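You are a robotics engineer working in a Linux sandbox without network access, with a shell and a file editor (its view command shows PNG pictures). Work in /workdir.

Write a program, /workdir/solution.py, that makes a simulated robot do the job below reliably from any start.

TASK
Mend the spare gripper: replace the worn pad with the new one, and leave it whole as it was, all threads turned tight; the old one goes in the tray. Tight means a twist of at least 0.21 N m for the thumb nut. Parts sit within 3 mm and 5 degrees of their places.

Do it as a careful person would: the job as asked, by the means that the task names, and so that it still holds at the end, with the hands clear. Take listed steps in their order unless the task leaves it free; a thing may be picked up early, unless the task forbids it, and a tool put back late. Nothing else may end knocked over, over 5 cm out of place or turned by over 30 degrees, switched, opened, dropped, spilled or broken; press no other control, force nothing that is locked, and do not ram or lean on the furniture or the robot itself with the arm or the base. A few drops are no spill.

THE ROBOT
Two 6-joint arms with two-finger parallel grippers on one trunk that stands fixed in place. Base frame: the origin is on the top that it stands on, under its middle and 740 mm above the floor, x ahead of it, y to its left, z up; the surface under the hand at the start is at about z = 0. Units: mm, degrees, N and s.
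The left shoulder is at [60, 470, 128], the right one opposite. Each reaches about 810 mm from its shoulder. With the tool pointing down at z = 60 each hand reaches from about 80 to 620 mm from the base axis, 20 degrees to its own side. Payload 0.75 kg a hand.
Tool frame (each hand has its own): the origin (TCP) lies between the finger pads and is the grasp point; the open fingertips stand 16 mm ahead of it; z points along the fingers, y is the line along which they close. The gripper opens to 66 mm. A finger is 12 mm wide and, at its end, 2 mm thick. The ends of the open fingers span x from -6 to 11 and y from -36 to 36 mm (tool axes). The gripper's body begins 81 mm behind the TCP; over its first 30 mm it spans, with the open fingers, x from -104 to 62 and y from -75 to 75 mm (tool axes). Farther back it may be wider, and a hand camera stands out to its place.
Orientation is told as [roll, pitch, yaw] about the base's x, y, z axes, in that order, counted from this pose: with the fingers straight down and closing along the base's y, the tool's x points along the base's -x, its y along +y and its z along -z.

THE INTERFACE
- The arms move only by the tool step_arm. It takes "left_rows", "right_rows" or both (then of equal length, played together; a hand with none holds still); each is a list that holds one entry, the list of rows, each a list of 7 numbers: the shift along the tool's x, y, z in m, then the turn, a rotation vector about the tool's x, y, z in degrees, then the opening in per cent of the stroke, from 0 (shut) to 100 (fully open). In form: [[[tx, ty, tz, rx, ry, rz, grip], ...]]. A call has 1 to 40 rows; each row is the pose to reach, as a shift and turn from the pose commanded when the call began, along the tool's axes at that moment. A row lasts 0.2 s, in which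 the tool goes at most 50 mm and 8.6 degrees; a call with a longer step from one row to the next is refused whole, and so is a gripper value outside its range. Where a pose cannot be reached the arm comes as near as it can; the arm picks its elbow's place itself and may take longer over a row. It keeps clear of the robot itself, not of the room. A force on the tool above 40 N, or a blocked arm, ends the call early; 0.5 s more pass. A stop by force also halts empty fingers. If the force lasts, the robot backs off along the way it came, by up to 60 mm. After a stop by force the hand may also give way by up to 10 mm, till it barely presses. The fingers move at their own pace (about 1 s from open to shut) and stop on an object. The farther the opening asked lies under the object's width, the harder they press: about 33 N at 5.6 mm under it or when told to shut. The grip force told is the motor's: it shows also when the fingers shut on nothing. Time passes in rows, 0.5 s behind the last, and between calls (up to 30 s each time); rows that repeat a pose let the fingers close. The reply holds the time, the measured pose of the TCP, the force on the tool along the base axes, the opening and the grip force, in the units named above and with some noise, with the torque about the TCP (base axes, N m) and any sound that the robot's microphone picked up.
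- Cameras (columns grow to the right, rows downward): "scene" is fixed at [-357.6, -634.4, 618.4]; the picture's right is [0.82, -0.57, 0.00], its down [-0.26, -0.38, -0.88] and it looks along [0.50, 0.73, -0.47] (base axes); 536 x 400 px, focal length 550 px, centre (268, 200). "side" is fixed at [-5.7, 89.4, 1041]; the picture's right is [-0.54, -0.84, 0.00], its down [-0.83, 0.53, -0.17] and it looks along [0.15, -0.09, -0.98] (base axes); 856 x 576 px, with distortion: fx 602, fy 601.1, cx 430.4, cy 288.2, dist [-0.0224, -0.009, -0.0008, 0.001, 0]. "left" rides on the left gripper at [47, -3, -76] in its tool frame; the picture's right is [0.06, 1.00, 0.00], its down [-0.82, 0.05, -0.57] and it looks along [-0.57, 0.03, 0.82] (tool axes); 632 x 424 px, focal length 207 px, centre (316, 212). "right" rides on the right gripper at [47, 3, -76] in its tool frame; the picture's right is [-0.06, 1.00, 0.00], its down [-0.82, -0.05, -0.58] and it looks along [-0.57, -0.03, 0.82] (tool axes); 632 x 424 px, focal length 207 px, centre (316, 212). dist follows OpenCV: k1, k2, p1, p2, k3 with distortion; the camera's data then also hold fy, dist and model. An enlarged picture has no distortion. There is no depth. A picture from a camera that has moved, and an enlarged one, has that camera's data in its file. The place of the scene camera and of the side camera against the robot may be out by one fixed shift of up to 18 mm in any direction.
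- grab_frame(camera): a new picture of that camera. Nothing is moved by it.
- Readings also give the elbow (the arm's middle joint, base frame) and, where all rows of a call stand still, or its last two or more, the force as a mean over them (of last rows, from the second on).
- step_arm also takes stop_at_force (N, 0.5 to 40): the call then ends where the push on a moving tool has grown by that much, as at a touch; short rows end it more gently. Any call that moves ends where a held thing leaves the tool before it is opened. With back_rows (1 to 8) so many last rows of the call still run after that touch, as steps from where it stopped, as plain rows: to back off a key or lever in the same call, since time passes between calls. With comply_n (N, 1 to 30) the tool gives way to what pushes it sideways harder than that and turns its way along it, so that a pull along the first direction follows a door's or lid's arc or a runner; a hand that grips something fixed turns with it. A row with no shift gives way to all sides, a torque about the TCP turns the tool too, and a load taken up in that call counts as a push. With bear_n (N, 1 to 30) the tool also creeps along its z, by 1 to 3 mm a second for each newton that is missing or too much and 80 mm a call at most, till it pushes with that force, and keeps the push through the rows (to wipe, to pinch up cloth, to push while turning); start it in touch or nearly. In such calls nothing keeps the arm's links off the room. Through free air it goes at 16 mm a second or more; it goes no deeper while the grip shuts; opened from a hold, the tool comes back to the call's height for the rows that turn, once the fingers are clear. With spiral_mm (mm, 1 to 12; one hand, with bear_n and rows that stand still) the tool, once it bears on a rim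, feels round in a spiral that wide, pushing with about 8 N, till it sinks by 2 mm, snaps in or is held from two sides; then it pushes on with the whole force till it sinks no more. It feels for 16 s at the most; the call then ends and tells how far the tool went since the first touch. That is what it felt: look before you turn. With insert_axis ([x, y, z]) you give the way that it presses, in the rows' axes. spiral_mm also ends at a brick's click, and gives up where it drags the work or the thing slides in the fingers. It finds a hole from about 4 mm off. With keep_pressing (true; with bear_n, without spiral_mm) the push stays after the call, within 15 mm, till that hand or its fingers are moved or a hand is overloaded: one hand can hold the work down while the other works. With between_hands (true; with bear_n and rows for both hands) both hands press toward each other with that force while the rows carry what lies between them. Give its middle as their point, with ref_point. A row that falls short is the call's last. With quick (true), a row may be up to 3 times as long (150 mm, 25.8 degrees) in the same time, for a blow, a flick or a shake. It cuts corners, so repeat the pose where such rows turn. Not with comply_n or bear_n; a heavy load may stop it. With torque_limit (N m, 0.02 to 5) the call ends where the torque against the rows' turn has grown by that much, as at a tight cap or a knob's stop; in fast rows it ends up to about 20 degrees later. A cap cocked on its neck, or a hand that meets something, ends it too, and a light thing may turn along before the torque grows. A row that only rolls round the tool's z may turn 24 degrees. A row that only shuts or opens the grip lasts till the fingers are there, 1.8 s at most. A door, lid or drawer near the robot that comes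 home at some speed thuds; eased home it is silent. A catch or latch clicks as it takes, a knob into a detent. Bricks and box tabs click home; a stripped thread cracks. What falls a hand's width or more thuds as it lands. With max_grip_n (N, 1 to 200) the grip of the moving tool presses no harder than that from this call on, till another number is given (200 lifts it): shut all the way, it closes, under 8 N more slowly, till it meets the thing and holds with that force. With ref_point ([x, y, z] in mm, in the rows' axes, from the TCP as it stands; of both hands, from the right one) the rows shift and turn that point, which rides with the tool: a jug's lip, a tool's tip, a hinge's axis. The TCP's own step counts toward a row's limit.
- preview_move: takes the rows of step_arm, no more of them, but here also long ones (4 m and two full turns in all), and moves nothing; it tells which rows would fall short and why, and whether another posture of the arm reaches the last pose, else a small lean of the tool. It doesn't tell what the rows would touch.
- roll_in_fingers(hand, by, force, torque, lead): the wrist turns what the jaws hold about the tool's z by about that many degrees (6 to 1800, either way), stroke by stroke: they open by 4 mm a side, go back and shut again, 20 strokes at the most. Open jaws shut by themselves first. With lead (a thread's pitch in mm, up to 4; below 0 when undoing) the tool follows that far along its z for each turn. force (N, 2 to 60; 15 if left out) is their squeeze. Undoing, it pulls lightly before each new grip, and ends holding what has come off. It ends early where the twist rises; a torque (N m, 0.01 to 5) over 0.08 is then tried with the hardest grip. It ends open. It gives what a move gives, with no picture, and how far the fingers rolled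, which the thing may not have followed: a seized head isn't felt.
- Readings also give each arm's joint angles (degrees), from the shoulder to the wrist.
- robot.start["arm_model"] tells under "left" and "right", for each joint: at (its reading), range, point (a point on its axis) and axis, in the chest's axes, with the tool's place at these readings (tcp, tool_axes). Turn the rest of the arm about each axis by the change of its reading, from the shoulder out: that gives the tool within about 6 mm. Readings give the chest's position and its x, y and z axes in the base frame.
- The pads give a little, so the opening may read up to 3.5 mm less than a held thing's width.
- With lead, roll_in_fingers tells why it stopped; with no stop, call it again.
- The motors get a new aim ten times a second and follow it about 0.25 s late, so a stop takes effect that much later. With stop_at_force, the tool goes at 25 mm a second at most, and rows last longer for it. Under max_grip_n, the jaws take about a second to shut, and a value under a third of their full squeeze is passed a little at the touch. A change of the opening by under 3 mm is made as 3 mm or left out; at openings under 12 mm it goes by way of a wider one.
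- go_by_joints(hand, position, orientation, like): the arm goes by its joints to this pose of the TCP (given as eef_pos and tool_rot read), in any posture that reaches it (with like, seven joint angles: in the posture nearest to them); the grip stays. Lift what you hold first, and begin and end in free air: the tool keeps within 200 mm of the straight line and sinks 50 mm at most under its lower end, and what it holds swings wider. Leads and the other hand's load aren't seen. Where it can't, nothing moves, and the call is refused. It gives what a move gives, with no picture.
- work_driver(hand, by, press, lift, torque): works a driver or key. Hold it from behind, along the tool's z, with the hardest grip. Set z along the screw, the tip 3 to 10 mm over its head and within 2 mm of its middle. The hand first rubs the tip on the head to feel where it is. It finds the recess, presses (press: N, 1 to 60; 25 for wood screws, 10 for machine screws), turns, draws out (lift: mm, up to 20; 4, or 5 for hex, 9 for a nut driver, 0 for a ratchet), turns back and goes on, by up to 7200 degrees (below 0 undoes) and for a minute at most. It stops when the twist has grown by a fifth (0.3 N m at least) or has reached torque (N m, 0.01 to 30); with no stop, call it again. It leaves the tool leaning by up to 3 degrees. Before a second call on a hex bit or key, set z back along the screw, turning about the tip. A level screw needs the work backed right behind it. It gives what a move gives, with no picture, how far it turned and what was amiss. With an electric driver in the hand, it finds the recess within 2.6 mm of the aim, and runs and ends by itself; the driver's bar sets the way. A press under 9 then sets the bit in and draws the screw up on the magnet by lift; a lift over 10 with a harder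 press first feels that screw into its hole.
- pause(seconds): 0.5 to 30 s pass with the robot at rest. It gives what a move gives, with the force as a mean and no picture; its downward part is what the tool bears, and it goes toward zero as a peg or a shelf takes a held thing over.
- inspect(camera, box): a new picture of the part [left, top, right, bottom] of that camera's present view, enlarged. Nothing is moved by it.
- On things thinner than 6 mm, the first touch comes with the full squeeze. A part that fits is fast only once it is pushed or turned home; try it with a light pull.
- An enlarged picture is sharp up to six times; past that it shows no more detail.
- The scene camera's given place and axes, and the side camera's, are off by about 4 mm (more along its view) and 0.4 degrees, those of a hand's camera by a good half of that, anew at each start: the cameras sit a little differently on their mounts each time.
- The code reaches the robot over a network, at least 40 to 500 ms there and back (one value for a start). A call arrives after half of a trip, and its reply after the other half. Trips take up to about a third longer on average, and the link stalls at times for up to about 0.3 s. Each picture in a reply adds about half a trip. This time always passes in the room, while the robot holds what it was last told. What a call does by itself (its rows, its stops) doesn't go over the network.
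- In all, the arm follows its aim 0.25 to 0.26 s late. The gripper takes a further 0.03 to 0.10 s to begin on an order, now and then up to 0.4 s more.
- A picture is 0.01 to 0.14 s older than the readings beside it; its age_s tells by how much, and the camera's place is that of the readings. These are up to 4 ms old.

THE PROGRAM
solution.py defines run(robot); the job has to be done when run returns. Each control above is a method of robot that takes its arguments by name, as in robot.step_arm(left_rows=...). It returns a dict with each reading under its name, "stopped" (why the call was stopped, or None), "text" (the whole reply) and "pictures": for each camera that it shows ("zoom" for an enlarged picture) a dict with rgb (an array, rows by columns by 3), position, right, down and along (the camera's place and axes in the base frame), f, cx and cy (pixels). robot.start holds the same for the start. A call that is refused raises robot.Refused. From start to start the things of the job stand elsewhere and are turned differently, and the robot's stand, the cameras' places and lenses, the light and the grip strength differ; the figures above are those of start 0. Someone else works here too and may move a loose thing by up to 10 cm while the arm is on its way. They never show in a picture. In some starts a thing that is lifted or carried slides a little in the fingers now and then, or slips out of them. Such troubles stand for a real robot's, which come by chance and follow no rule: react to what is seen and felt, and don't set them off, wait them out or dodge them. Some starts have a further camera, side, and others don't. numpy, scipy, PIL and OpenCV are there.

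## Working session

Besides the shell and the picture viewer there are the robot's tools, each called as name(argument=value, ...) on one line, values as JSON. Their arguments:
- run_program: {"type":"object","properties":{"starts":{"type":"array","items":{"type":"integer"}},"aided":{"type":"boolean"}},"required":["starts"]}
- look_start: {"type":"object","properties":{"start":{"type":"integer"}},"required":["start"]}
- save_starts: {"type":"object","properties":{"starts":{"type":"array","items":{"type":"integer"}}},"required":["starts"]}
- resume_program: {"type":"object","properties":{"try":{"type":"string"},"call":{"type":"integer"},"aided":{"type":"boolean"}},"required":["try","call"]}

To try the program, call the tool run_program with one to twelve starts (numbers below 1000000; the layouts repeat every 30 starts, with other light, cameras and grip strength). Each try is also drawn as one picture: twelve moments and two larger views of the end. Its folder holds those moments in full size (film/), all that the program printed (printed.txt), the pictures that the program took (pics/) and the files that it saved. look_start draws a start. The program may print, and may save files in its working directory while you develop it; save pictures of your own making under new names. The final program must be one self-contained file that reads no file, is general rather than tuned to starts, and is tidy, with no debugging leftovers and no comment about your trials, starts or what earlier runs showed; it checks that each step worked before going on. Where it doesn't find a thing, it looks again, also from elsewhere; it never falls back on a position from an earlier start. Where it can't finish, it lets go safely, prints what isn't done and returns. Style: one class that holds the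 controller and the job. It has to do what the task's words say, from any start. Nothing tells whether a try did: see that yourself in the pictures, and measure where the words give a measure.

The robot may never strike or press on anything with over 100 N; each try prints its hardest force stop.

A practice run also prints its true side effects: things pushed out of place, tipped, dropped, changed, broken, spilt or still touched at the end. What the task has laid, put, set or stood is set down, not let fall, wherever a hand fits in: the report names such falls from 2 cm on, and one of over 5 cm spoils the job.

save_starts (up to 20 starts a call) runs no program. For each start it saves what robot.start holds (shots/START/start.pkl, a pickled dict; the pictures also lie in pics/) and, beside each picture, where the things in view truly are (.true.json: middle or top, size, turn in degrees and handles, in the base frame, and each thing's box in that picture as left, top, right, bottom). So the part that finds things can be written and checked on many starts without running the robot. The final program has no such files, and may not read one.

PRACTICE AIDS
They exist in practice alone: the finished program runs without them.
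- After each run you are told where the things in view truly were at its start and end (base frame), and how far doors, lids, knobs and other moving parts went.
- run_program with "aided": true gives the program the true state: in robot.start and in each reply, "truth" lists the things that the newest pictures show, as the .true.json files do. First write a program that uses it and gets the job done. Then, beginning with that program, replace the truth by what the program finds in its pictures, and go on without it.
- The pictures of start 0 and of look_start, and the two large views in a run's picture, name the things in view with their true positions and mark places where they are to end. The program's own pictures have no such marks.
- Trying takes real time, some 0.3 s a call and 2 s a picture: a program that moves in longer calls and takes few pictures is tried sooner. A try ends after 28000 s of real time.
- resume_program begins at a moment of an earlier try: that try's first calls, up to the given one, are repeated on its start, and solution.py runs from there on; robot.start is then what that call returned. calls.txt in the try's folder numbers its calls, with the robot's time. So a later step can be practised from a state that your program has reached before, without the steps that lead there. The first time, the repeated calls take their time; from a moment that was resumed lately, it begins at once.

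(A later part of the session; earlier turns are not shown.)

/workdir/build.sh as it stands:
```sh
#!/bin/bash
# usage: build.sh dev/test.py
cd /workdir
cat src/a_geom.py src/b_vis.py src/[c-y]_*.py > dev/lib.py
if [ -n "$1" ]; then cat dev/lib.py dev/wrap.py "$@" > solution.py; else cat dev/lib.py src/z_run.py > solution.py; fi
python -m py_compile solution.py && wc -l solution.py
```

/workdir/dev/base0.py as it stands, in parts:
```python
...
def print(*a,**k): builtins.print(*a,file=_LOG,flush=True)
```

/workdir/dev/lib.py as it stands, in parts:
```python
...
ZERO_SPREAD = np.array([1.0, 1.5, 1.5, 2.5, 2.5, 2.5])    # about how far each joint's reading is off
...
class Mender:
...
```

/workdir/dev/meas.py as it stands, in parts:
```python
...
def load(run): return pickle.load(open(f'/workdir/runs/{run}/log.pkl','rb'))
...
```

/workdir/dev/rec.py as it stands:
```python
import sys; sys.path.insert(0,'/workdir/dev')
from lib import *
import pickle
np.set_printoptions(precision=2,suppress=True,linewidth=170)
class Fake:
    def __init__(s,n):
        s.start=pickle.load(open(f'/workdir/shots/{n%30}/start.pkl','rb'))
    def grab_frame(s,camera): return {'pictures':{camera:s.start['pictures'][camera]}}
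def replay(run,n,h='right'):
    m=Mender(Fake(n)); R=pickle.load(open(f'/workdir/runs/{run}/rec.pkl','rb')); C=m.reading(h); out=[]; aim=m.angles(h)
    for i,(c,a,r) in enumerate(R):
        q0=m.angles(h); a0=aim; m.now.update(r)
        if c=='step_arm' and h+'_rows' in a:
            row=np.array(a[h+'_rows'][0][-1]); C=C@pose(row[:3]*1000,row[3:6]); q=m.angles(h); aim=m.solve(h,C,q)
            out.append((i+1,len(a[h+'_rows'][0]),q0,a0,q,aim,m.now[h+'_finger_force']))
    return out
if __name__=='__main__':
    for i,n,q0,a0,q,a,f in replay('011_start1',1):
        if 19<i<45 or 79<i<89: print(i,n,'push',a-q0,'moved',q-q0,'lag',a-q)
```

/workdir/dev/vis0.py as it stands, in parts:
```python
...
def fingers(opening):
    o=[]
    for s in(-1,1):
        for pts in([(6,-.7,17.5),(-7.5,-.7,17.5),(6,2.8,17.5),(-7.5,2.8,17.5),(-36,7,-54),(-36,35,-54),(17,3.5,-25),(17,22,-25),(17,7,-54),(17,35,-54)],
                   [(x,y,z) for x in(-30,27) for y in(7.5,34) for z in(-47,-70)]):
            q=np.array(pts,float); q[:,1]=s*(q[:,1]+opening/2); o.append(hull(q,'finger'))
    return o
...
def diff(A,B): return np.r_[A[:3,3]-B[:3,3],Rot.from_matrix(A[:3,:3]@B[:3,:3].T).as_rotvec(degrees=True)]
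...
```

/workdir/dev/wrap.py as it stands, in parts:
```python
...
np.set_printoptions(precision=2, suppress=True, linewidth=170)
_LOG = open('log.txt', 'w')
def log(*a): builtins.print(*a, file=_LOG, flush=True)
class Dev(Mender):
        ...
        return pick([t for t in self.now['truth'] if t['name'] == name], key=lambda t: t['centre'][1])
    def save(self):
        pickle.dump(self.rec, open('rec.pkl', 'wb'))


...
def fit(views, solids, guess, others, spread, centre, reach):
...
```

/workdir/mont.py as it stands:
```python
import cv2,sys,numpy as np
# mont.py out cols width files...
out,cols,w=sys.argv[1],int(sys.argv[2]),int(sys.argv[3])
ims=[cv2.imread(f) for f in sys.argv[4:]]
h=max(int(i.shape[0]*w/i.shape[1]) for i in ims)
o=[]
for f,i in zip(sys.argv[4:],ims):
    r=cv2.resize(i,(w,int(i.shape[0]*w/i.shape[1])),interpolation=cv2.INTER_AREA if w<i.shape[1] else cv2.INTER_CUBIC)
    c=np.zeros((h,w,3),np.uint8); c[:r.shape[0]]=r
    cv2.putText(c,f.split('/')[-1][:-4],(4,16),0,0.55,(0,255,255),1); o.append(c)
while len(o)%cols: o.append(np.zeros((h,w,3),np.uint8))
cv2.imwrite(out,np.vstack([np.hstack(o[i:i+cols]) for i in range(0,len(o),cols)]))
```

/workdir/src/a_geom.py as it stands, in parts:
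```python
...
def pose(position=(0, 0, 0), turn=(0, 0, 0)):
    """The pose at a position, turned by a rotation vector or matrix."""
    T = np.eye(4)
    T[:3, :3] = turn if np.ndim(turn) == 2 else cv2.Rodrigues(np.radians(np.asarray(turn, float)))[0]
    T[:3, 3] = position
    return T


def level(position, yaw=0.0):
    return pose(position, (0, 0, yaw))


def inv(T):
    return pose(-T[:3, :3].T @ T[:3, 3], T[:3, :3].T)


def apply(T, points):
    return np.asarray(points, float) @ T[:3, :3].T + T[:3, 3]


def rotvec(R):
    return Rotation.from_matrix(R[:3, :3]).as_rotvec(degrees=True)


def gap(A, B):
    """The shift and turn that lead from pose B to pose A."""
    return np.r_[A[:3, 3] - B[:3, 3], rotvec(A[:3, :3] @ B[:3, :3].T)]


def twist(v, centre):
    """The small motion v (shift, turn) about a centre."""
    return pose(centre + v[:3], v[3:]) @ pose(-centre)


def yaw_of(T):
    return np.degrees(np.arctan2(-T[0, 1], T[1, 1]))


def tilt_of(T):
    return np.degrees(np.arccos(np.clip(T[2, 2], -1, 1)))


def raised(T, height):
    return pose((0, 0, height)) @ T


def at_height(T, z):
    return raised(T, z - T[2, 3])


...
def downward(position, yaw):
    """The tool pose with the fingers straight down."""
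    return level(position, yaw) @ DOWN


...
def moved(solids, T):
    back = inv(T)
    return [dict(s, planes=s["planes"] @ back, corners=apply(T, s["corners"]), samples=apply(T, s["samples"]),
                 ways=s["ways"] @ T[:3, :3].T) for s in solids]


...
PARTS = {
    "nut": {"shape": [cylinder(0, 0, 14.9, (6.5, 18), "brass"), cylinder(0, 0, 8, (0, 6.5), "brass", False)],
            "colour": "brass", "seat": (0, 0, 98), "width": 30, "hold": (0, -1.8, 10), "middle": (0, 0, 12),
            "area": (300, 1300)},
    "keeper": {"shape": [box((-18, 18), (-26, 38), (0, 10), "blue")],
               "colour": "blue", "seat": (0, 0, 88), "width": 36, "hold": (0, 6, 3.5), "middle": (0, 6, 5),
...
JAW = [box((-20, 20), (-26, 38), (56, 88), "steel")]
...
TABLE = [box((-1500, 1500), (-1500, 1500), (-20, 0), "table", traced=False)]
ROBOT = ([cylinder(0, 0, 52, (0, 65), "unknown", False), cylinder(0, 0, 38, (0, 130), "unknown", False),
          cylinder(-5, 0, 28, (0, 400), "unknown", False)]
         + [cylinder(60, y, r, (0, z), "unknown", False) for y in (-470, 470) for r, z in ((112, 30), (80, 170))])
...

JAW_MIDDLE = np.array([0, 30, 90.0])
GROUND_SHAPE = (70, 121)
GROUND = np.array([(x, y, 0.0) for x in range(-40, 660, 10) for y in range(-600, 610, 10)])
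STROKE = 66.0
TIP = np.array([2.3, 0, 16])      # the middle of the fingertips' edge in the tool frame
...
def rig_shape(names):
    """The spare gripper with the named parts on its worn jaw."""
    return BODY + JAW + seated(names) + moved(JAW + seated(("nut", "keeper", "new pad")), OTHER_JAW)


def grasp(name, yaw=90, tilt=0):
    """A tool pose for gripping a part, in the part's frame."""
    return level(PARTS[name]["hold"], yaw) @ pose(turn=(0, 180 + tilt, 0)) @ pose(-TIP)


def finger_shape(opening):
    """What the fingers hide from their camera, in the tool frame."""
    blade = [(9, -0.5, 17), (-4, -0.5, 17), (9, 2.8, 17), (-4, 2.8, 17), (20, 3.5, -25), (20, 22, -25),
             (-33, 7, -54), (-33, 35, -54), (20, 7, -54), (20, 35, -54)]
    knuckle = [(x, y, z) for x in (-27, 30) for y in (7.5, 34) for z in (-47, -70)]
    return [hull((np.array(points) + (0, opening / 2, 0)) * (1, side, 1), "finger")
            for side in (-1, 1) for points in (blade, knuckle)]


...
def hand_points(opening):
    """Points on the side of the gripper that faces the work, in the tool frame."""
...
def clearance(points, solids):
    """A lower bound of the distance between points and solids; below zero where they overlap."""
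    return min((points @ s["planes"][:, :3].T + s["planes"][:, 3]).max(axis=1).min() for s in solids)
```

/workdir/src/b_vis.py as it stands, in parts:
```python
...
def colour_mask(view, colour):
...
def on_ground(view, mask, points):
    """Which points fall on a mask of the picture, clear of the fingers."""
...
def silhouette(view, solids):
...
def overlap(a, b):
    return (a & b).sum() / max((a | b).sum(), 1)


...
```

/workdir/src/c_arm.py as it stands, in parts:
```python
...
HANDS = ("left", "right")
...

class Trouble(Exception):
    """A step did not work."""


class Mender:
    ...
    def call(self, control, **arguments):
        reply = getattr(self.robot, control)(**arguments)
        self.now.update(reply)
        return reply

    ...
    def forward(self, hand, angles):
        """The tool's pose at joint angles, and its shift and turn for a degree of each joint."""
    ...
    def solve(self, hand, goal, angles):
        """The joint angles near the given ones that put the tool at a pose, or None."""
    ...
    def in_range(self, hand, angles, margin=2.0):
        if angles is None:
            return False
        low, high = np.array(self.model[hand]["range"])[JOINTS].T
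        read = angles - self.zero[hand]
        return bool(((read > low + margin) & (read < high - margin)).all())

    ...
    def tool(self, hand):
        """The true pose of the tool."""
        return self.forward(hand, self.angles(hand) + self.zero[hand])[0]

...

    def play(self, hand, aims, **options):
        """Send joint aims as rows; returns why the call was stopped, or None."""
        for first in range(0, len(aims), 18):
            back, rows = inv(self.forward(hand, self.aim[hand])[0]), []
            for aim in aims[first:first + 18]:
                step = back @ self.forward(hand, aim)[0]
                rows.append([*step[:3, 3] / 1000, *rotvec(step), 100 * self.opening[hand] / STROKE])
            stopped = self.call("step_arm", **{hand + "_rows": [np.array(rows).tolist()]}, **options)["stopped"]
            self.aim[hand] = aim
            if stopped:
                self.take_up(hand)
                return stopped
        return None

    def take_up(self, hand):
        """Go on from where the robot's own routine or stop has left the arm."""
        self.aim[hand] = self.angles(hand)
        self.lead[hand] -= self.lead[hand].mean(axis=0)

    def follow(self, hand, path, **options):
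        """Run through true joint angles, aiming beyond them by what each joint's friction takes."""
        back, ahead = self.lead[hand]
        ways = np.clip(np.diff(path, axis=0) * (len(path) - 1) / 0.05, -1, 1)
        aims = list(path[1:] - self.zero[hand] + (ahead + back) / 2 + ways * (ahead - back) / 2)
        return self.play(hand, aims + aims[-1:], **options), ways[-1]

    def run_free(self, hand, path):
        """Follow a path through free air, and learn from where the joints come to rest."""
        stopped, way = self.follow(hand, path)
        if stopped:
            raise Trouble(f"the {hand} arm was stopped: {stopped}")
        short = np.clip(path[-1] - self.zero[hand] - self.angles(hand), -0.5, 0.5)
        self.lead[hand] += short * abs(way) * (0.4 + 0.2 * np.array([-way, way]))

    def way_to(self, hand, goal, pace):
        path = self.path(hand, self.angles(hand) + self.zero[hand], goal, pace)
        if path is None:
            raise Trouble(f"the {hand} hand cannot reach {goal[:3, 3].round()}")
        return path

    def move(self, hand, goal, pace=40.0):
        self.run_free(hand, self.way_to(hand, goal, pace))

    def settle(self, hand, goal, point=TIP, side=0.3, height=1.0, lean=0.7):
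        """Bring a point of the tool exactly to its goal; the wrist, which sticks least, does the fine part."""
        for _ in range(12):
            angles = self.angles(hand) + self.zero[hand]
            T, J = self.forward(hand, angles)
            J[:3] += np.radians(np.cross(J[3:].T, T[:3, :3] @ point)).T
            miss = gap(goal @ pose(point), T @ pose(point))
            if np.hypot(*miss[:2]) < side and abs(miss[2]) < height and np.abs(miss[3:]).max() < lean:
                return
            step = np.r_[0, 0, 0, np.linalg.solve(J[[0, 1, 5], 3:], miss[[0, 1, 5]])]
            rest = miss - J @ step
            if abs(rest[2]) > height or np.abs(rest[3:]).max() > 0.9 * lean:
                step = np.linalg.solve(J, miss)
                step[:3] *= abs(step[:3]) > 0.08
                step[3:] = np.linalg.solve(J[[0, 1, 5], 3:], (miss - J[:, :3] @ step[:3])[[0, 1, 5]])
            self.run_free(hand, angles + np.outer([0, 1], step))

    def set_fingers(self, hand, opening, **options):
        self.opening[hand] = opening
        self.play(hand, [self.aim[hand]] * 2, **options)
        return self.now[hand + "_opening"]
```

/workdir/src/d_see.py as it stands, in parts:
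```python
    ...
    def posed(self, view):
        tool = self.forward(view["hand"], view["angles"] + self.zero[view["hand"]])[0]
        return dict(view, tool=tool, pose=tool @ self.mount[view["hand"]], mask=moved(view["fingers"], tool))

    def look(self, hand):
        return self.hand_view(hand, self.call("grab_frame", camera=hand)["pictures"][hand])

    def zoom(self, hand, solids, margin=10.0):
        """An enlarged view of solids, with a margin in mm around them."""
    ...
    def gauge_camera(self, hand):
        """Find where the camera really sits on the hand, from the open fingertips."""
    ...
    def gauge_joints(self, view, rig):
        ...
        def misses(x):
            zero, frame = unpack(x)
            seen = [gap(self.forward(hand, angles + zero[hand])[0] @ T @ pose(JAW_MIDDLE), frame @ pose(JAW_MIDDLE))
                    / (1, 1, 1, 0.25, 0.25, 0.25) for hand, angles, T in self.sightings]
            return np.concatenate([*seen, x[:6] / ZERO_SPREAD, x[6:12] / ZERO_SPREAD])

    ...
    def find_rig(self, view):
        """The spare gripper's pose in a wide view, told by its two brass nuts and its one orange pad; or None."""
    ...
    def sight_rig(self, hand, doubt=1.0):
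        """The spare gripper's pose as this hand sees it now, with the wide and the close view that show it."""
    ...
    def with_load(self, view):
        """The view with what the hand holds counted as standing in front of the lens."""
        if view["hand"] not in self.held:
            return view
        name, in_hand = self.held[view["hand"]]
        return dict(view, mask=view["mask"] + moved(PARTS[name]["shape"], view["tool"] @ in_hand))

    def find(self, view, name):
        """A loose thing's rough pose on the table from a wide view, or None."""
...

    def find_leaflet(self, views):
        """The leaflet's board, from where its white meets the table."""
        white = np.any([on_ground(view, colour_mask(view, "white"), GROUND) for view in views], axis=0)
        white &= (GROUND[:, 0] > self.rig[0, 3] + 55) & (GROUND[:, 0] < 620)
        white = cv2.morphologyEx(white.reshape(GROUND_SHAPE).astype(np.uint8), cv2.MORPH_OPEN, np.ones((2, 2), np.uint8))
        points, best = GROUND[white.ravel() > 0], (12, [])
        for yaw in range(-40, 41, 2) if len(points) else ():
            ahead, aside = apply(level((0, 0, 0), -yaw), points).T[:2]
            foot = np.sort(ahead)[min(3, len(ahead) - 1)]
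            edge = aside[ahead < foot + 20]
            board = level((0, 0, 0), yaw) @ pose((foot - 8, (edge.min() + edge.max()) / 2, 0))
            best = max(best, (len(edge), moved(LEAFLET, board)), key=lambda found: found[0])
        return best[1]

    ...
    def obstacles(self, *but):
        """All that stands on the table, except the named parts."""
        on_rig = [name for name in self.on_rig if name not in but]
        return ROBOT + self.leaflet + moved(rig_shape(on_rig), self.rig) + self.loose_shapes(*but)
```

```bash
cd /workdir && python - <<'E'
s=open('src/d_see.py').read()
s=s.replace('''            edge = aside[ahead < foot + 20]
''','''            edge = aside[ahead < foot + 20]
            edge = max((edge[(edge >= end) & (edge < end + 430)] for end in edge), key=len)
''')
s=s.replace('''                    / (1, 1, 1, 0.25, 0.25, 0.25) for hand, angles, T in self.sightings]''','''                    / np.repeat([1, 0.25], 3) / (0.3 + np.linalg.norm(apply(T, JAW_MIDDLE)) / 150)
                    for hand, angles, T in self.sightings]''')
s=s.replace('''    def find_leaflet(''','''    def sight(self, hand, name):
        """A loose thing's pose as this hand sees it now, or None."""
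        part, others = PARTS[name], TABLE + self.obstacles(name)
        T = self.find(self.with_load(self.look(hand)), name)
        if T is None or name == "tray":
            return T
        view = self.with_load(self.zoom(hand, moved(part["shape"], T), 14))
        best = (0.6, None)
        for guess in [T] if name == "nut" else [T, T @ twist(np.r_[0, 0, 0, 0, 0, 180], np.array(part["middle"]))]:
            T, share = fit([view], part["shape"], guess, others, (6, 6, 1.5, 0.3, 0.3, 10), part["middle"], 7)
            best = max(best, (share * self.covers(view, name, T), T), key=lambda found: found[0])
        return best[1]

    def covers(self, view, name, T):
        """How well a part at a pose accounts for its colour in the picture (0 to 1)."""
        shown = silhouette(view, moved(PARTS[name]["shape"], T))
        near = cv2.dilate(shown.astype(np.uint8), np.ones((41, 41), np.uint8)) > 0
        free = near & ~silhouette(view, view["mask"])
        return overlap(shown & free, colour_mask(view, PARTS[name]["colour"]) & free)

    def sight_held(self, hand):
        """Measure how the part sits in the fingers."""
        name, in_hand = self.held[hand]
        part, pinched = PARTS[name], np.abs(in_hand[1, :3]) > 0.7
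        view = self.zoom(hand, moved(part["shape"], self.tool(hand) @ in_hand))
        spread = np.r_[np.where(pinched, 0.6, 3), np.where(pinched, 5, 1.5)]
        for reach in (3, 9):
            T, share = fit([view], part["shape"], view["tool"] @ in_hand, TABLE + self.obstacles(), spread * reach / 3,
                           apply(inv(in_hand), TIP), reach)
            if share > 0.6:
                self.held[hand] = name, inv(view["tool"]) @ T
                return
        raise Trouble(f"the {name} does not sit in the fingers as it should")

    def find_leaflet(''')
open('src/d_see.py','w').write(s)

s=open('src/c_arm.py').read()
a=s.index('    def play('); b=s.index('    def take_up(')
s=s[:a]+'''    def play(self, hand, aims, **options):
        """Send joint aims as rows; returns why the call was stopped, or None."""
        aims = list(aims)
        while aims:
            back, rows = inv(self.forward(hand, self.aim[hand])[0]), []
            while aims and len(rows) < 40 and not (rows and np.linalg.norm(rows[-1][3:6]) > 150):
                self.aim[hand] = aims.pop(0)
                step = back @ self.forward(hand, self.aim[hand])[0]
                rows.append([*step[:3, 3] / 1000, *rotvec(step), 100 * self.opening[hand] / STROKE])
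            stopped = self.send(hand, rows, **options)
            if stopped:
                return stopped
        return None

    def send(self, hand, rows, **options):
        stopped = self.call("step_arm", **{hand + "_rows": [np.array(rows, float).tolist()]}, **options)["stopped"]
        if stopped:
            self.take_up(hand)
        return stopped

'''+s[b:]
a=s.index('    def settle('); b=s.index('    def set_fingers(')
s=s[:a]+'''    def settle(self, hand, goal, point=TIP, side=0.6, height=1.2, lean=0.9):
        """Bring a point of the tool close to its goal; the wrist, which sticks least, does the fine part."""
        for _ in range(8):
            angles = self.angles(hand) + self.zero[hand]
            T, J = self.forward(hand, angles)
            J[:3] += np.radians(np.cross(J[3:].T, T[:3, :3] @ point)).T
            miss = gap(goal @ pose(point), T @ pose(point))
            if np.hypot(*miss[:2]) < side and abs(miss[2]) < height and np.abs(miss[3:]).max() < lean:
                return
            step = np.r_[0, 0, 0, np.linalg.solve(J[[0, 1, 5], 3:], miss[[0, 1, 5]])]
            rest = miss - J @ step
            if abs(rest[2]) > height or np.abs(rest[3:]).max() > 0.9 * lean:
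                step = np.linalg.solve(J, miss)
                step[:3] *= abs(step[:3]) > 0.12
                step[3:] = np.linalg.solve(J[[0, 1, 5], 3:], (miss - J[:, :3] @ step[:3])[[0, 1, 5]])
            step[3:] *= abs(step[3:]) > (0.18 * side, 0.18 * side, 0.4 * lean)
            # A joint cannot make a very small step, so the wrist first goes a little the other way.
            run_up = np.r_[0, 0, 0, -np.sign(step[3:]) * np.maximum(0.6 - abs(step[3:]), 0)] * (abs(step) < 0.35)
            self.run_free(hand, angles + np.array([0 * step, run_up, run_up, step] if run_up.any() else [0 * step, step]))

    def bearing(self, hand):
        """The upward force on the tool."""
        return self.now[hand + "_wrist_force"][2]

    def lower(self, hand, goal, force, beyond=5.0):
        """Go down to a pose, and on by at most beyond mm until the tool bears down with a force.

        Returns how far above the pose the tool has stopped.
        """
        stopped, _ = self.follow(hand, self.way_to(hand, goal, 4), stop_at_force=15)
        for _ in range(int(beyond / 1.25)):
            if stopped or self.bearing(hand) > force:
                break
            deeper = raised(self.forward(hand, self.aim[hand])[0], -1.25)
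            stopped = self.play(hand, [self.solve(hand, deeper, self.aim[hand])])
        return self.tool(hand)[2, 3] - goal[2, 3]

    def roll(self, hand, by, step=24, **options):
        """Turn the tool about its own axis, clockwise as seen from above."""
        count = int(np.ceil(abs(by) / step))
        self.aim[hand] = self.aim[hand] + np.r_[np.zeros(5), by * self.roll_sign(hand)]
        return self.send(hand, [[0, 0, 0, 0, 0, by * k / count, 100 * self.opening[hand] / STROKE]
                                for k in range(1, count + 1)], **options)

    def roll_sign(self, hand):
        return np.sign(np.dot(self.model[hand]["axis"][6], self.model[hand]["tool_axes"][2]))

'''+s[b:]
s=s.replace('''        ways = np.clip(np.diff(path, axis=0) * (len(path) - 1) / 0.05, -1, 1)
''','''        ways = np.clip(np.diff(path, axis=0) * (len(path) - 1) / 0.05, -1, 1)
        for k in np.flatnonzero(~ways.any(axis=1)):
            ways[k] = ways[max(k - 1, 0)]
''')
open('src/c_arm.py','w').write(s)
E
cat > src/e_plan.py <<'E'

    # ------------------------------------------------------------ planning

    def outward(self, hand, T):
        """The level direction from the shoulder to a pose."""
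        way = (T[:3, 3] - apply(self.chest, self.model[hand]["point"][1])) * (1, 1, 0)
        return way / np.linalg.norm(way)

    def reaches(self, hand, goal):
        way = self.outward(hand, goal)
        angles = np.array([np.degrees(np.arctan2(way[1], way[0])) * self.model[hand]["axis"][0][2], 10, 90, 0, 80, 0])
        T, J = self.forward(hand, angles)
        angles[5] = (yaw_of(goal) - yaw_of(T)) * np.sign(J[5, 5])
        angles = self.solve(hand, goal, angles)
        if angles is None:
            return False
        angles[5] = (angles[5] + 180) % 360 - 180
        return angles[2] > 20 and self.in_range(hand, angles, 4.0)

    def aloft(self, hand, T, height):
        """The pose straight above T at a height, leaning outward as far as the arm's reach asks; or None."""
        T = at_height(T, max(height, T[2, 3]))
        axis = np.cross(self.outward(hand, T), (0, 0, 1))
        poses = (twist(np.r_[0, 0, 0, axis * lean], apply(T, TIP)) @ T for lean in range(0, 41, 5))
        return next((T for T in poses if self.reaches(hand, T)), None)

    def bulk(self, hand):
        """Points on the hand and on what it holds, in the tool frame."""
        points = hand_points(self.now[hand + "_opening"])
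        if hand in self.held:
            name, in_hand = self.held[hand]
            points = np.vstack([points, *(s["samples"][::8] for s in moved(PARTS[name]["shape"], in_hand))])
        return points

    def travel(self, hand, goal):
        """Go to a pose by a way that keeps clear of everything known."""
        angles, here = self.angles(hand) + self.zero[hand], self.tool(hand)
        points, solids = self.bulk(hand), TABLE + self.obstacles() if self.rig is not None else ROBOT
        margin = min(15, *(clearance(apply(T, points), solids) - 3 for T in (here, goal)))
        routes = [[goal]]
        for height, detour in itertools.product((190, 230, 290, 340), (False, True)):
            up, over = self.aloft(hand, here, height), self.aloft(hand, goal, height)
            front = pose((210, (here[1, 3] + goal[1, 3]) / 2, height), goal[:3, :3])
            routes.append([up, self.aloft(hand, front, height), over, goal] if detour else [up, over, goal])
        for route in routes:
            path = [angles]
            for stop in route:
                leg = None if stop is None else self.path(hand, path[-1], stop, 40)
                if leg is None or min(clearance(apply(self.forward(hand, q)[0], points), solids) for q in leg) < margin:
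                    break
                path += list(leg[1:]) if np.abs(leg[-1] - leg[0]).max() > 0.05 else []
            else:
                return self.run_free(hand, np.array(path)) if len(path) > 1 else None
        raise Trouble(f"the {hand} hand has no clear way to {goal[:3, 3].round()}")

    def room(self, hand, name, T, hold):
        """The room in mm that the open hand has when it grips a part at T; below zero where it cannot."""
        points = apply(T @ hold, hand_points(finger_gap(name, hold) + 16))
        if points[:, 2].min() < 1.5 or points[apply(inv(T @ hold), points)[:, 2] < -20, 2].min() < 12:
            return -1.0
        room = clearance(points, self.obstacles(name))
        return room if room < 0 or all(self.reaches(hand, raised(T @ hold, z)) for z in (0, 25)) else -1.0

    def spots(self, name, radius):
        """Places on the table that were seen to be bare all round."""
        disc = cv2.getStructuringElement(cv2.MORPH_ELLIPSE, (2 * (radius // 10) + 1,) * 2)
        bare = cv2.erode(self.free.reshape(GROUND_SHAPE).astype(np.uint8), disc, borderValue=0).ravel() > 0
        solids = self.obstacles(name)
        return [p for p in GROUND[bare] if p[0] % 20 == p[1] % 20 == 0 and clearance(p[None] + (0, 0, 5), solids) > radius]

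    def parking(self, hand):
        """A place to set the held part down for a while."""
        name, in_hand = self.held[hand]
        hold, wish = inv(in_hand), apply(self.rig, (-110, -90, 0))
        best = (8, None)
        for spot in sorted(self.spots(name, 50), key=lambda p: np.linalg.norm(p - wish))[:80]:
            for yaw in (0, 90, -90, 180):
                T = level(spot, yaw + 90 - yaw_of(hold))
                best = max(best, (self.room(hand, name, T, hold), T), key=lambda found: found[0])
                if best[0] > 30:
                    return T
        if best[1] is None:
            raise Trouble(f"there is no room on the table for the {name}")
        return best[1]
E
cat > src/f_job.py <<'E'

    # ------------------------------------------------------------ handling

    def take(self, hand, name, T, hold, lift):
        """From above it, grip the part that was just seen at T, and lift it."""
        goal, width = T @ hold, finger_gap(name, hold)
        above = (inv(goal) @ self.tool(hand))[2, 3]
        self.opening[hand] = width + 16
        self.move(hand, goal @ pose((0, 0, above + 2)), 10)
        if self.follow(hand, self.way_to(hand, goal, 5), stop_at_force=15)[0]:
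            raise Trouble(f"the fingers met something on their way to the {name}")
        self.settle(hand, goal, side=0.9)
        self.grip(hand, name, inv(self.tool(hand)) @ T)
        self.lift(hand, lift)
        self.sight_held(hand)

    def grip(self, hand, name, in_hand):
        width = finger_gap(name, inv(in_hand))
        if not width - 4.5 < self.set_fingers(hand, 0) < width + 2:
            self.set_fingers(hand, width + 16)
            raise Trouble(f"the fingers did not close on the {name}")
        in_hand[1, 3] -= apply(in_hand, np.multiply(PARTS[name]["hold"], (0, 0, 1)))[1]
        self.held[hand] = name, in_hand
        self.loose.pop(name, None)
        self.on_rig = [other for other in self.on_rig if other != name]

    def lift(self, hand, height):
        T = self.tool(hand)
        self.move(hand, self.aloft(hand, T, T[2, 3] + height), 6)

    def release(self, hand):
        name, in_hand = self.held.pop(hand)
        self.set_fingers(hand, finger_gap(name, inv(in_hand)) + 14)

    def set_down(self, hand, T):
        """From above it, set the held part down at a pose."""
        name = self.held[hand][0]
        self.sight_held(hand)
        goal = T @ inv(self.held[hand][1])
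        self.move(hand, raised(goal, 7), 12)
        self.lower(hand, raised(goal, 1), 3.5, 9)
        self.loose[name] = at_height(self.tool(hand) @ self.held[hand][1], T[2, 3])
        self.release(hand)
        self.lift(hand, 50)

    def park(self, hand):
        T = self.parking(hand)
        self.travel(hand, raised(T @ inv(self.held[hand][1]), 70))
        self.set_down(hand, T)

    # ------------------------------------------------------------ the job

    def survey(self):
        """Look the table over, and gauge the cameras and arms on the way."""
        views = []
        for hand in HANDS:
            self.move(hand, raised(self.tool(hand), max(0, 290 - self.tool(hand)[2, 3])))
            self.go_home(hand)
        for hand in ("right", "left"):
            for k, outlook in enumerate(OUTLOOKS[hand]):
                sighted = any(sighting[0] == hand for sighting in self.sightings)
                if k > 2 and sighted and hand in self.gauged:
                    break
                self.travel(hand, outlook)
                if hand not in self.gauged:
                    self.gauge_camera(hand)
                views.append(self.look(hand))
                rig = self.find_rig(views[-1]) if hand in self.gauged else None
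                if rig is not None:
                    self.gauge_joints(views[-1], rig)
            self.go_home(hand)
        if len({sighting[0] for sighting in self.sightings}) < 2:
            raise Trouble("the spare gripper was not found")
        views = [self.posed(view) for view in views]
        self.leaflet = self.find_leaflet(views)
        self.free = np.any([on_ground(view, colour_mask(view, "table"), GROUND) for view in views], axis=0)
        for name in ("tray", "new pad"):
            self.note(name, views)

    def note(self, name, views):
        """Remember a thing's place from the view that shows it from nearest."""
        found = [(np.linalg.norm(view["pose"][:3, 3] - T[:3, 3]), T) for view in views
                 for T in [self.find(view, name)] if T is not None]
        if found:
            self.loose[name] = min(found, key=lambda sighting: sighting[0])[1]
        return bool(found)

    def go_home(self, hand):
        self.travel(hand, OUTLOOKS[hand][0])

    def visit_rig(self, hand, place):
        """Bring the tool to a pose in the spare gripper's frame and sight that from there."""
        self.travel(hand, self.rig @ place)
        rig, views = self.sight_rig(hand)
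        self.gauge_joints(views[-1], rig)
        return self.posed(views[-1])["tool"] @ inv(views[-1]["tool"]) @ rig

    def undo_nut(self, hand):
        hold = pose(PARTS["nut"]["seat"]) @ grasp("nut")
        self.opening[hand] = 44
        self.visit_rig(hand, downward((-20, 20, 200), 50))
        rig = self.visit_rig(hand, raised(hold, 25))
        self.move(hand, rig @ hold, 5)
        for stroke in range(14):
            self.wind_back(hand, 1)
            rise = min(stroke * SWEEP / 360 * PITCH, THREAD)
            self.settle(hand, rig @ downward((0, 0, hold[2, 3] + rise), yaw_of(inv(rig) @ self.tool(hand))), side=1.5)
            if not 26 < self.set_fingers(hand, 0) < 32:
                raise Trouble("the fingers did not close on the nut")
            in_hand = inv(self.tool(hand)) @ rig @ pose((0, 0, PARTS["nut"]["seat"][2] + rise))
            self.roll(hand, -SWEEP)
            if rise > THREAD - 3 and self.comes_free(hand):
                self.grip(hand, "nut", in_hand)
                self.lift(hand, 30)
                return
            self.set_fingers(hand, 42)
        raise Trouble("the nut does not come off")

    def wind_back(self, hand, way):
        """Roll the open hand to where a full stroke begins."""
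        self.roll(hand, way * SWEEP / 2 - self.aim[hand][5] * self.roll_sign(hand))

    def comes_free(self, hand):
        """Pull lightly on what is gripped, and tell whether it follows."""
        aim, T = self.aim[hand], self.tool(hand)
        self.follow(hand, self.way_to(hand, raised(T, 4), 4))
        if self.bearing(hand) > -5 and self.tool(hand)[2, 3] > T[2, 3] + 1:
            return True
        self.play(hand, [aim])
        return False

    def take_off(self, hand, name):
        seat, hold = pose(PARTS[name]["seat"]), grasp(name)
        self.opening[hand] = PARTS[name]["width"] + 16
        rig = self.visit_rig(hand, at_height(seat @ hold, 146))
        self.take(hand, name, rig @ seat, hold, 40)

    def discard(self, hand):
        hold = inv(self.held[hand][1])
        self.travel(hand, level(self.loose["tray"][:3, 3] + (0, 50, 150), 90 - yaw_of(hold)) @ hold)
        self.loose["tray"] = self.sight(hand, "tray")
        T = level(self.loose["tray"][:3, 3] + (0, 0, 4), 90 - yaw_of(hold))
        self.travel(hand, raised(T @ hold, 60))
        self.set_down(hand, T)
E
python - <<'E'
s=open('/workdir/src/a_geom.py').read()
s=s.replace('''def finger_shape(''','''def finger_gap(name, hold):
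    """How wide a part is between the fingers in a grasp."""
    return PARTS[name]["width"] if name == "nut" or abs(hold[0, 1]) > 0.7 else 20


def finger_shape(''')
s=s.replace('''JAW_MIDDLE =''','''PITCH, THREAD = 1.25, 8.0         # the nut's rise for a turn, and in all
JAW_MIDDLE =''')
open('/workdir/src/a_geom.py','w').write(s)
s=open('/workdir/src/c_arm.py').read()
s=s.replace('''

class Trouble''','''SWEEP = 300                                               # the wrist's turn in one stroke
OUTLOOKS = {hand: [downward((x, side * y, z), side * yaw) for x, y, z, yaw in (
    (220, 340, 330, 0), (300, 180, 340, 0), (150, 190, 350, 0), (230, 130, 320, 0), (60, 260, 350, 0),
    (220, 130, 300, -90), (330, 330, 340, -90))] for hand, side in zip(HANDS, (1, -1))}


class Trouble''')
open('/workdir/src/c_arm.py','w').write(s)
s=open('/workdir/dev/wrap.py').read()
s=s.replace('''    def save(self):
''','''    def checkpoint(self, name):
        d = {k: v for k, v in self.__dict__.items() if k not in ('robot', 'rec')}
        pickle.dump(d, open('cp_%s_%d.pkl' % (name, self.ncall), 'wb')); log('=== checkpoint', name, self.ncall, 't', self.now['time'], 'real %.0f' % (time.time() - T0))
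    @classmethod
    def restore(cls, robot, path):
        m = cls.__new__(cls); m.__dict__.update(pickle.load(open(path, 'rb'))); m.robot = robot; m.rec = []; m.now.update(robot.start); return m
    def settle(self, hand, goal, point=TIP, **kw):
        n = self.ncall; super().settle(hand, goal, point, **kw)
        log('  settle', self.ncall - n, gap(goal @ pose(point), self.tool(hand) @ pose(point)))
    def lower(self, hand, goal, force, *a, **kw):
        n = self.ncall; r = super().lower(hand, goal, force, *a, **kw)
        log('  lower', self.ncall - n, 'above %.1f' % r, gap(goal, self.tool(hand)), 'F', self.now[hand + '_wrist_force'], self.now['stopped']); return r
    def sight_held(self, hand):
        super().sight_held(hand); n, T = self.held[hand]
        log('  held', n, apply(inv(T), TIP), 'tool z in part', T[2, :3], 'open', self.now[hand + '_opening']); self.tr(n, self.tool(hand) @ T)
    def tr(self, n, T):
        if 'truth' not in self.now: return
        c = apply(T, {'nut': (0, 0, 9), 'keeper': (0, 6, 5), 'tray': (0, 0, 15)}.get(n, (0, -6.5, 26)))
        L = [t for t in self.now['truth'] if t['name'] == {'nut': 'thumb nut', 'keeper': 'pad keeper'}.get(n, n) and 'centre' in t]
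        if L:
            t = min(L, key=lambda t: np.linalg.norm(t['centre'] - c))
            log('     truth', n, t['centre'], t['yaw'], t['tilt'], 'mine-true', c - t['centre'], 'yaw %.1f tilt %.1f' % ((yaw_of(T) - 90 - t['yaw'] + 180) % 360 - 180, tilt_of(T)))
    def gauge_joints(self, view, rig):
        super().gauge_joints(view, rig); log('  zero', view['hand'], self.zero[view['hand']], 'rig', self.rig[:2, 3], '%.2f' % yaw_of(self.rig))
    def send(self, hand, rows, **kw):
        r = super().send(hand, rows, **kw)
        if r: log('  STOP', self.ncall, r, self.now[hand + '_wrist_force'])
        if 'heard' in self.now['text'] or 'sound' in self.now['text']: log('  SOUND', self.ncall, self.now['text'][-200:])
        return r
    def save(self):
''').replace("_LOG = open","T0 = time.time()\n_LOG = open")
open('/workdir/dev/wrap.py','w').write(s)
E
cat > dev/t5.py <<'E'
def run(robot):
    m = Dev(robot); h = 'right'
    try:
        m.survey(); m.checkpoint('survey')
        log(m.gauged, {k: v[:3, 3] for k, v in m.mount.items()}); [m.tr(n, T) for n, T in m.loose.items()]; log(m.leaflet[0]['corners'][[0, 3]], list(m.loose))
        cv2.imwrite('free.png', cv2.resize(m.free.reshape(GROUND_SHAPE)[::-1, ::-1].astype(np.uint8) * 255, None, fx=5, fy=5, interpolation=0))
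        m.undo_nut(h); m.checkpoint('undone')
        m.park(h); m.checkpoint('nutdown')
        m.take_off(h, 'keeper'); m.park(h); m.checkpoint('keeperdown')
        m.take_off(h, 'worn pad'); m.discard(h); m.checkpoint('discarded')
        m.opening[h] = 66
        for k, (p, yaw) in enumerate((((0, 20, 140), 90), ((0, 40, 140), -90), ((-10, 10, 135), 0), ((0, 65, 150), 90))):
            m.travel(h, m.rig @ downward(p, yaw)); m.sight_rig(h)
            v = m.zoom(h, moved(JAW, m.rig), 6); w = m.look(h); pickle.dump((v, w, m.rig), open('jaw%d.pkl' % k, 'wb')); cv2.imwrite('jaw%d.png' % k, v['rgb'][:, :, ::-1])
        m.checkpoint('seen')
    finally: m.save()
E
./build.sh dev/t5.py
```

```text
1096 solution.py
```

run_program(starts=[2], aided=true)

```text
start 2: the program ran to its end; ended at 236 s after 141 calls; force stops 0; side effects: none; picture: runs/012_start2/film.png
truly, at the start (base frame, mm): finger pad middle [270.0, 124.0, 88.0], turned 90.0 degrees; pad keeper middle [270.0, 162.0, 93.0], turned 90.0 degrees; new pad middle [135.0, 52.0, 26.0], turned -46.0 degrees; pad keeper middle [270.0, -22.0, 93.0], turned -90.0 degrees; thumb nut middle [270.0, 168.0, 107.0], turned -90.0 degrees; thumb nut middle [270.0, -28.0, 107.0], turned -90.0 degrees; worn pad middle [270.0, 16.0, 88.0], turned -90.0 degrees; scrap tray top [151.0, -179.0, 4.0], turned -89.0 degrees; leaflet middle [469.0, -28.0, 133.0], turned -91.0 degrees; tray middle [151.0, -179.0, 15.0], turned -89.0 degrees
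truly, at the end (base frame, mm): finger pad middle [270.0, 124.0, 88.0], turned 90.0 degrees; pad keeper middle [270.0, 162.0, 93.0], turned 90.0 degrees; new pad middle [135.0, 52.0, 26.0], turned -46.0 degrees; pad keeper middle [293.0, -236.0, 5.0], turned -90.0 degrees; thumb nut middle [270.0, 168.0, 107.0], turned -90.0 degrees; thumb nut middle [275.0, -160.0, 9.0], turned 102.0 degrees; worn pad middle [149.0, -184.0, 30.0], turned -90.0 degrees; scrap tray top [151.0, -179.0, 4.0], turned -89.0 degrees; leaflet middle [469.0, -28.0, 133.0], turned -91.0 degrees; tray middle [151.0, -179.0, 15.0], turned -89.0 degrees
```

```bash
cd /workdir; cat runs/012*/log.txt | cut -c1-190
```

```text
  fit 1 share 1.00 moved [-2.34  0.4  -2.54  0.   -0.   -0.  ] at [ 216.92 -341.06  326.04] yaw 0.1 tilt 179.6
  fit 2 share 0.85 moved [  1.65  13.78 -17.65  -4.21   1.3   -0.37] at [273.25 -57.19 -10.07] yaw -1.7 tilt 4.4
  zero right [ 0.   -0.   -0.29  1.66 -3.56  0.04] rig [283.43 -19.98] -1.17
  fit 3 share 0.98 moved [-2.94  0.85 -1.6   0.    0.   -0.  ] at [216.74 340.8  328.25] yaw 0.3 tilt 179.9
  fit 4 share 0.84 moved [ 1.21 -4.76 -4.26  0.57  0.67  0.39] at [281.61 -24.06  -5.26] yaw 2.3 tilt 0.9
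  zero left [-0.01 -0.67 -0.09 -0.2   0.11 -1.24] rig [276.34 -24.34] 1.00
  fit 5 share 0.94 moved [ 0.11  0.92  2.73  0.34 -0.09  0.14] at [273.87 -24.99   2.15] yaw 1.1 tilt 0.4
  zero left [-0.38 -0.35 -0.04 -0.07 -0.36 -1.9 ] rig [276.12 -26.52] 0.72
=== checkpoint survey 20 t 26.1 real 32
{'right', 'left'} {'left': array([ 43.84,  -3.57, -77.22]), 'right': array([ 45.49,   2.88, -78.55])}
     truth tray [151.0, -179.0, 15.0] -89.0 0 mine-true [20.11 -0.33  0.  ] yaw 95.0 tilt 0.0
     truth new pad [135.0, 52.0, 26.0] -46.0 0 mine-true [4.11 0.38 0.  ] yaw 4.0 tilt 0.0
[[ 376.01 -231.29    0.  ]
 [ 390.81  192.45    0.  ]] ['tray', 'new pad']
  fit 6 share 0.88 moved [ 1.52  2.01 -0.06 -0.17 -0.48 -0.09] at [278.34 -24.78   0.04] yaw 0.6 tilt 0.5
  fit 7 share 0.84 moved [ 0.17  0.11 -0.06 -0.1   0.04  0.02] at [278.45 -24.83   0.04] yaw 0.6 tilt 0.5
  zero right [ 0.03 -0.73  0.45  1.99 -3.24 -1.35] rig [274.67 -24.06] 0.33
  fit 8 share 0.94 moved [-0.49  0.53 -0.35 -0.12  0.08 -0.16] at [273.96 -23.73  -0.29] yaw 0.2 tilt 0.1
  fit 9 share 0.92 moved [-0.01 -0.12 -0.21  0.13  0.   -0.03] at [273.94 -23.65  -0.57] yaw 0.1 tilt 0.1
  zero right [ 0.03 -0.81  0.51  1.94 -3.25 -1.43] rig [274.41 -24.09] 0.29
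  settle 3 [-0.73 -0.89  0.53 -0.23  0.05  0.11]
  settle 1 [ 0.32 -0.28 -0.52 -0.57 -0.68  0.04]
  settle 0 [-1.41  0.48 -0.5  -0.67 -0.78  0.  ]
  settle 1 [-0.61 -0.37 -0.63 -0.23  0.01  0.15]
  settle 1 [ 0.4   1.19 -0.15  0.7  -0.26 -0.01]
  settle 0 [-0.95  0.87 -0.22  0.29 -0.2  -0.  ]
  settle 1 [-0.58  0.93  0.37  0.52 -0.52  0.31]
  settle 1 [-0.83  0.37 -0.24 -0.1  -0.34  0.09]
=== checkpoint undone 73 t 126.8 real 153
  fit 10 share 0.52 moved [-2.37  0.11  1.41  0.09  0.76  0.02] at [ 275.23 -158.62   73.85] yaw -95.3 tilt 1.0
  fit 11 share 0.93 moved [-4.35  0.28 -0.95 -1.39 -1.6  -0.01] at [ 273.67 -158.71   71.42] yaw -95.3 tilt 1.8
  held nut [-0.29  6.24 10.76] tool z in part [-0.02 -0.03 -1.  ] open 28.4
     truth nut [271.0, -161.0, 81.0] 102.0 0 mine-true [ 4.31  1.64 -0.75] yaw 72.7 tilt 2.0
  lower 2 above -1.1 [-0.   -0.06  1.13 -0.15  0.07  0.13] F [-0.8, 0.4, 5.0] None
=== checkpoint nutdown 80 t 139.4 real 169
  fit 12 share 0.93 moved [ 0.13  0.37  0.15 -0.19  0.04 -0.03] at [274.45 -24.02   0.25] yaw 0.3 tilt 0.2
  fit 13 share 0.92 moved [-0.07  0.03 -0.04 -0.03  0.02 -0.03] at [274.34 -24.03   0.23] yaw 0.2 tilt 0.2
  zero right [ 0.   -0.83  0.56  1.95 -3.36 -1.53] rig [274.73 -23.71] 0.34
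  settle 0 [-0.58 -0.04 -1.    0.37  0.23 -0.03]
  fit 14 share 0.95 moved [-0.   -1.44 -0.59 -0.51 -0.16 -0.16] at [275.6  -22.98 126.11] yaw 0.7 tilt 0.9
  held keeper [0.01 7.47 5.11] tool z in part [ 0.  0. -1.] open 35.3
     truth keeper [271.0, -22.0, 132.0] -90.0 0 mine-true [ 4.93  3.71 -1.34] yaw 0.6 tilt 1.0
  fit 15 share 0.95 moved [ 0.02 -0.05  0.15 -0.49  0.03  0.  ] at [ 300.19 -237.91   73.8 ] yaw 0.3 tilt 0.4
  held keeper [-0.    7.53  4.95] tool z in part [ 0.    0.01 -1.  ] open 35.3
     truth keeper [295.0, -237.0, 79.0] -90.0 1 mine-true [ 5.91  3.67 -0.59] yaw 0.2 tilt 0.6
  lower 3 above -0.8 [-0.05 -0.17  0.78 -0.21  0.06  0.23] F [-0.9, -1.9, 8.4] None
=== checkpoint keeperdown 96 t 169.9 real 210
  fit 16 share 0.88 moved [ 0.68  1.15 -0.26  0.02  0.01  0.16] at [275.48 -22.52  -0.27] yaw 0.5 tilt 0.0
  fit 17 share 0.86 moved [ 0.02 -0.02 -0.02 -0.04  0.01 -0.01] at [275.47 -22.61  -0.28] yaw 0.5 tilt 0.0
  zero right [ 0.05 -0.54  0.04  1.94 -3.13 -1.4 ] rig [275.   -22.29] 0.30
  settle 6 [-0.23 -0.05 -0.36  0.09 -0.   -0.2 ]
  fit 18 share 0.79 moved [ 0.01 -1.91  0.44  0.04 -0.25  0.11] at [274.73  28.19  98.9 ] yaw 0.7 tilt 0.1
  held worn pad [ 0.01  1.96 29.92] tool z in part [-0. -0. -1.] open 38.9
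     truth worn pad [270.0, 16.0, 124.0] -90.0 0 mine-true [5.45 4.26 0.77] yaw 0.6 tilt 0.2
  fit 19 share 0.92 moved [-0.02 -0.11 -0.03 -0.29  0.05 -0.02] at [ 158.42 -175.65   65.48] yaw -0.1 tilt 0.8
  held worn pad [ 0.03  2.06 29.95] tool z in part [-0.  0. -1.] open 38.9
     truth worn pad [152.0, -186.0, 92.0] -90.0 1 mine-true [ 6.82  2.31 -1.36] yaw -0.2 tilt 0.7
  lower 3 above -1.5 [-0.96  0.01  1.5  -0.08  0.07  0.07] F [-1.2, 0.4, 6.8] None
=== checkpoint discarded 120 t 207.8 real 253
  fit 20 share 0.88 moved [-0.14 -0.36  0.32  0.17 -0.04 -0.07] at [274.9  -22.39   0.23] yaw 0.2 tilt 0.2
  fit 21 share 0.88 moved [ 0.04  0.15  0.07 -0.06  0.02  0.01] at [274.9  -22.34   0.33] yaw 0.2 tilt 0.1
  fit 22 share 0.79 moved [-1.21 -4.01 -0.03 -0.09  0.06  0.04] at [273.72 -26.45   0.02] yaw 0.3 tilt 0.1
  fit 23 share 0.80 moved [ 0.24 -0.37 -0.15  0.07  0.18  0.02] at [273.69 -26.7   -0.17] yaw 0.4 tilt 0.2
  fit 24 share 0.86 moved [ 1.53 -3.    0.04  0.21 -0.09 -0.05] at [276.65 -24.96  -0.07] yaw 0.2 tilt 0.2
  fit 25 share 0.81 moved [ 0.1   0.16 -0.13 -0.14  0.04  0.01] at [276.69 -25.02  -0.12] yaw 0.3 tilt 0.1
  fit 26 share 0.84 moved [ 0.42  1.79  0.24 -0.22 -0.09  0.19] at [275.66 -20.85   0.36] yaw 0.5 tilt 0.2
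  fit 27 share 0.83 moved [ 0.06 -0.52  0.14  0.1   0.01  0.03] at [275.72 -21.22   0.45] yaw 0.5 tilt 0.1
=== checkpoint seen 141 t 234.1 real 293
```

```bash
cd /workdir/runs/012_start2 && python ../../mont.py /tmp/m.png 3 632 jaw0.png jaw1.png jaw2.png jaw3.png fit001.jpg fit003.jpg fit010.jpg fit011.jpg fit014.jpg fit015.jpg fit018.jpg fit019.jpg; cd /workdir; cat > dev/n3.py <<'E'
from rec import *
import glob
def load(path,n):
    m=Mender.__new__(Mender); m.__dict__.update(pickle.load(open(path,'rb'))); return m
if __name__=='__main__':
  m=load(glob.glob('../runs/012_start2/cp_seen*')[0],2); h='right'
  S=[(a,T) for hh,a,T in m.sightings if hh==h]
  for k in range(4):
    v,w,rig=pickle.load(open(f'../runs/012_start2/jaw{k}.pkl','rb'))
    T,sh=fit([w,v],rig_shape([]),rig,TABLE,np.repeat([4,1],3),JAW_MIDDLE,6); S.append((v['angles'],inv(v['tool'])@T))
  print(m.given_mount[h][:3,3],m.mount[h][:3,3])
  for free in ([0,0,0,0,0,0],[1,1,1,0,0,0],[1,1,1,1,1,1]):
    def res(x,show=False):
        M=m.mount[h]; C=M@pose(turn=x[12:15])@inv(M); C=pose(x[9:12])@C
        r=[gap(m.forward(h,a+x[:6])[0]@C@T@pose(JAW_MIDDLE),level((*x[6:8],0),x[8])@pose(JAW_MIDDLE)) for a,T in S]
        if show: print(np.array(r)); return
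        return np.concatenate([*(np.array(r)/np.repeat([1,.25],3)),x[:6]/ZERO_SPREAD,x[9:]/(np.array(free)*np.repeat([5,1],3)+1e-3)])
    x=least_squares(res,np.r_[m.zero[h],m.rig[:2,3],0,np.zeros(6)]).x; print(x); res(x,True)
E
cd dev; python n3.py
```

```text
[ 47.83   3.27 -76.02] [ 45.49   2.88 -78.55]
[ -0.    -0.24  -0.44   1.89  -2.96  -1.47 276.21 -22.25   0.35   0.     0.     0.     0.     0.     0.  ]
[[-0.25 -0.3   2.57 -0.33  0.21  0.1 ]
 [ 0.24  0.17  0.22  0.01 -0.23  0.01]
 [-0.34  0.65 -0.19  0.08 -0.05 -0.11]
 [-0.12  0.86  0.1  -0.15 -0.02 -0.1 ]
 [ 0.06  1.01 -0.72 -0.02 -0.04  0.07]
 [-0.19  0.49  0.09  0.11 -0.06 -0.09]
 [-1.18 -3.82 -0.58  0.01  0.18  0.02]
 [ 1.66 -2.03 -0.28  0.11 -0.09 -0.05]
 [ 0.12  2.97 -0.4  -0.37 -0.12  0.15]]
[ -0.    -0.76  -0.77   1.89  -2.14  -0.46 274.09 -25.25  -0.66   2.22   0.57   6.33  -0.     0.     0.  ]
[[-0.58  0.73  1.28 -0.3   0.25  0.12]
 [-0.8  -0.9   0.16  0.04 -0.25  0.01]
 [ 0.41 -0.26 -0.22  0.1  -0.08 -0.11]
 [ 0.53  0.02  0.06 -0.12 -0.04 -0.1 ]
 [-0.12 -0.2  -0.38  0.   -0.07  0.06]
 [ 0.23 -0.38  0.15  0.13 -0.08 -0.09]
 [-0.   -0.38 -0.38  0.04  0.15  0.02]
 [ 0.7  -0.18 -0.33  0.14 -0.12 -0.05]
 [-0.37  1.55 -0.05 -0.34 -0.13  0.15]]
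[  0.    -0.77  -0.79   1.84  -2.07  -0.43 274.21 -25.57  -0.62   2.38   0.3    6.53  -0.07   0.12  -0.01]
[[-0.54  0.73  1.26 -0.28  0.17  0.11]
 [-0.8  -0.87  0.16  0.08 -0.26  0.  ]
 [ 0.39 -0.26 -0.22  0.1  -0.02 -0.11]
 [ 0.51  0.02  0.06 -0.11  0.02 -0.09]
 [-0.09 -0.21 -0.38  0.01 -0.01  0.06]
 [ 0.23 -0.38  0.15  0.14 -0.02 -0.08]
 [-0.01 -0.38 -0.35 -0.1   0.05  0.02]
 [ 0.67 -0.18 -0.31  0.16 -0.22 -0.04]
 [-0.36  1.54 -0.06 -0.34 -0.07  0.14]]
```

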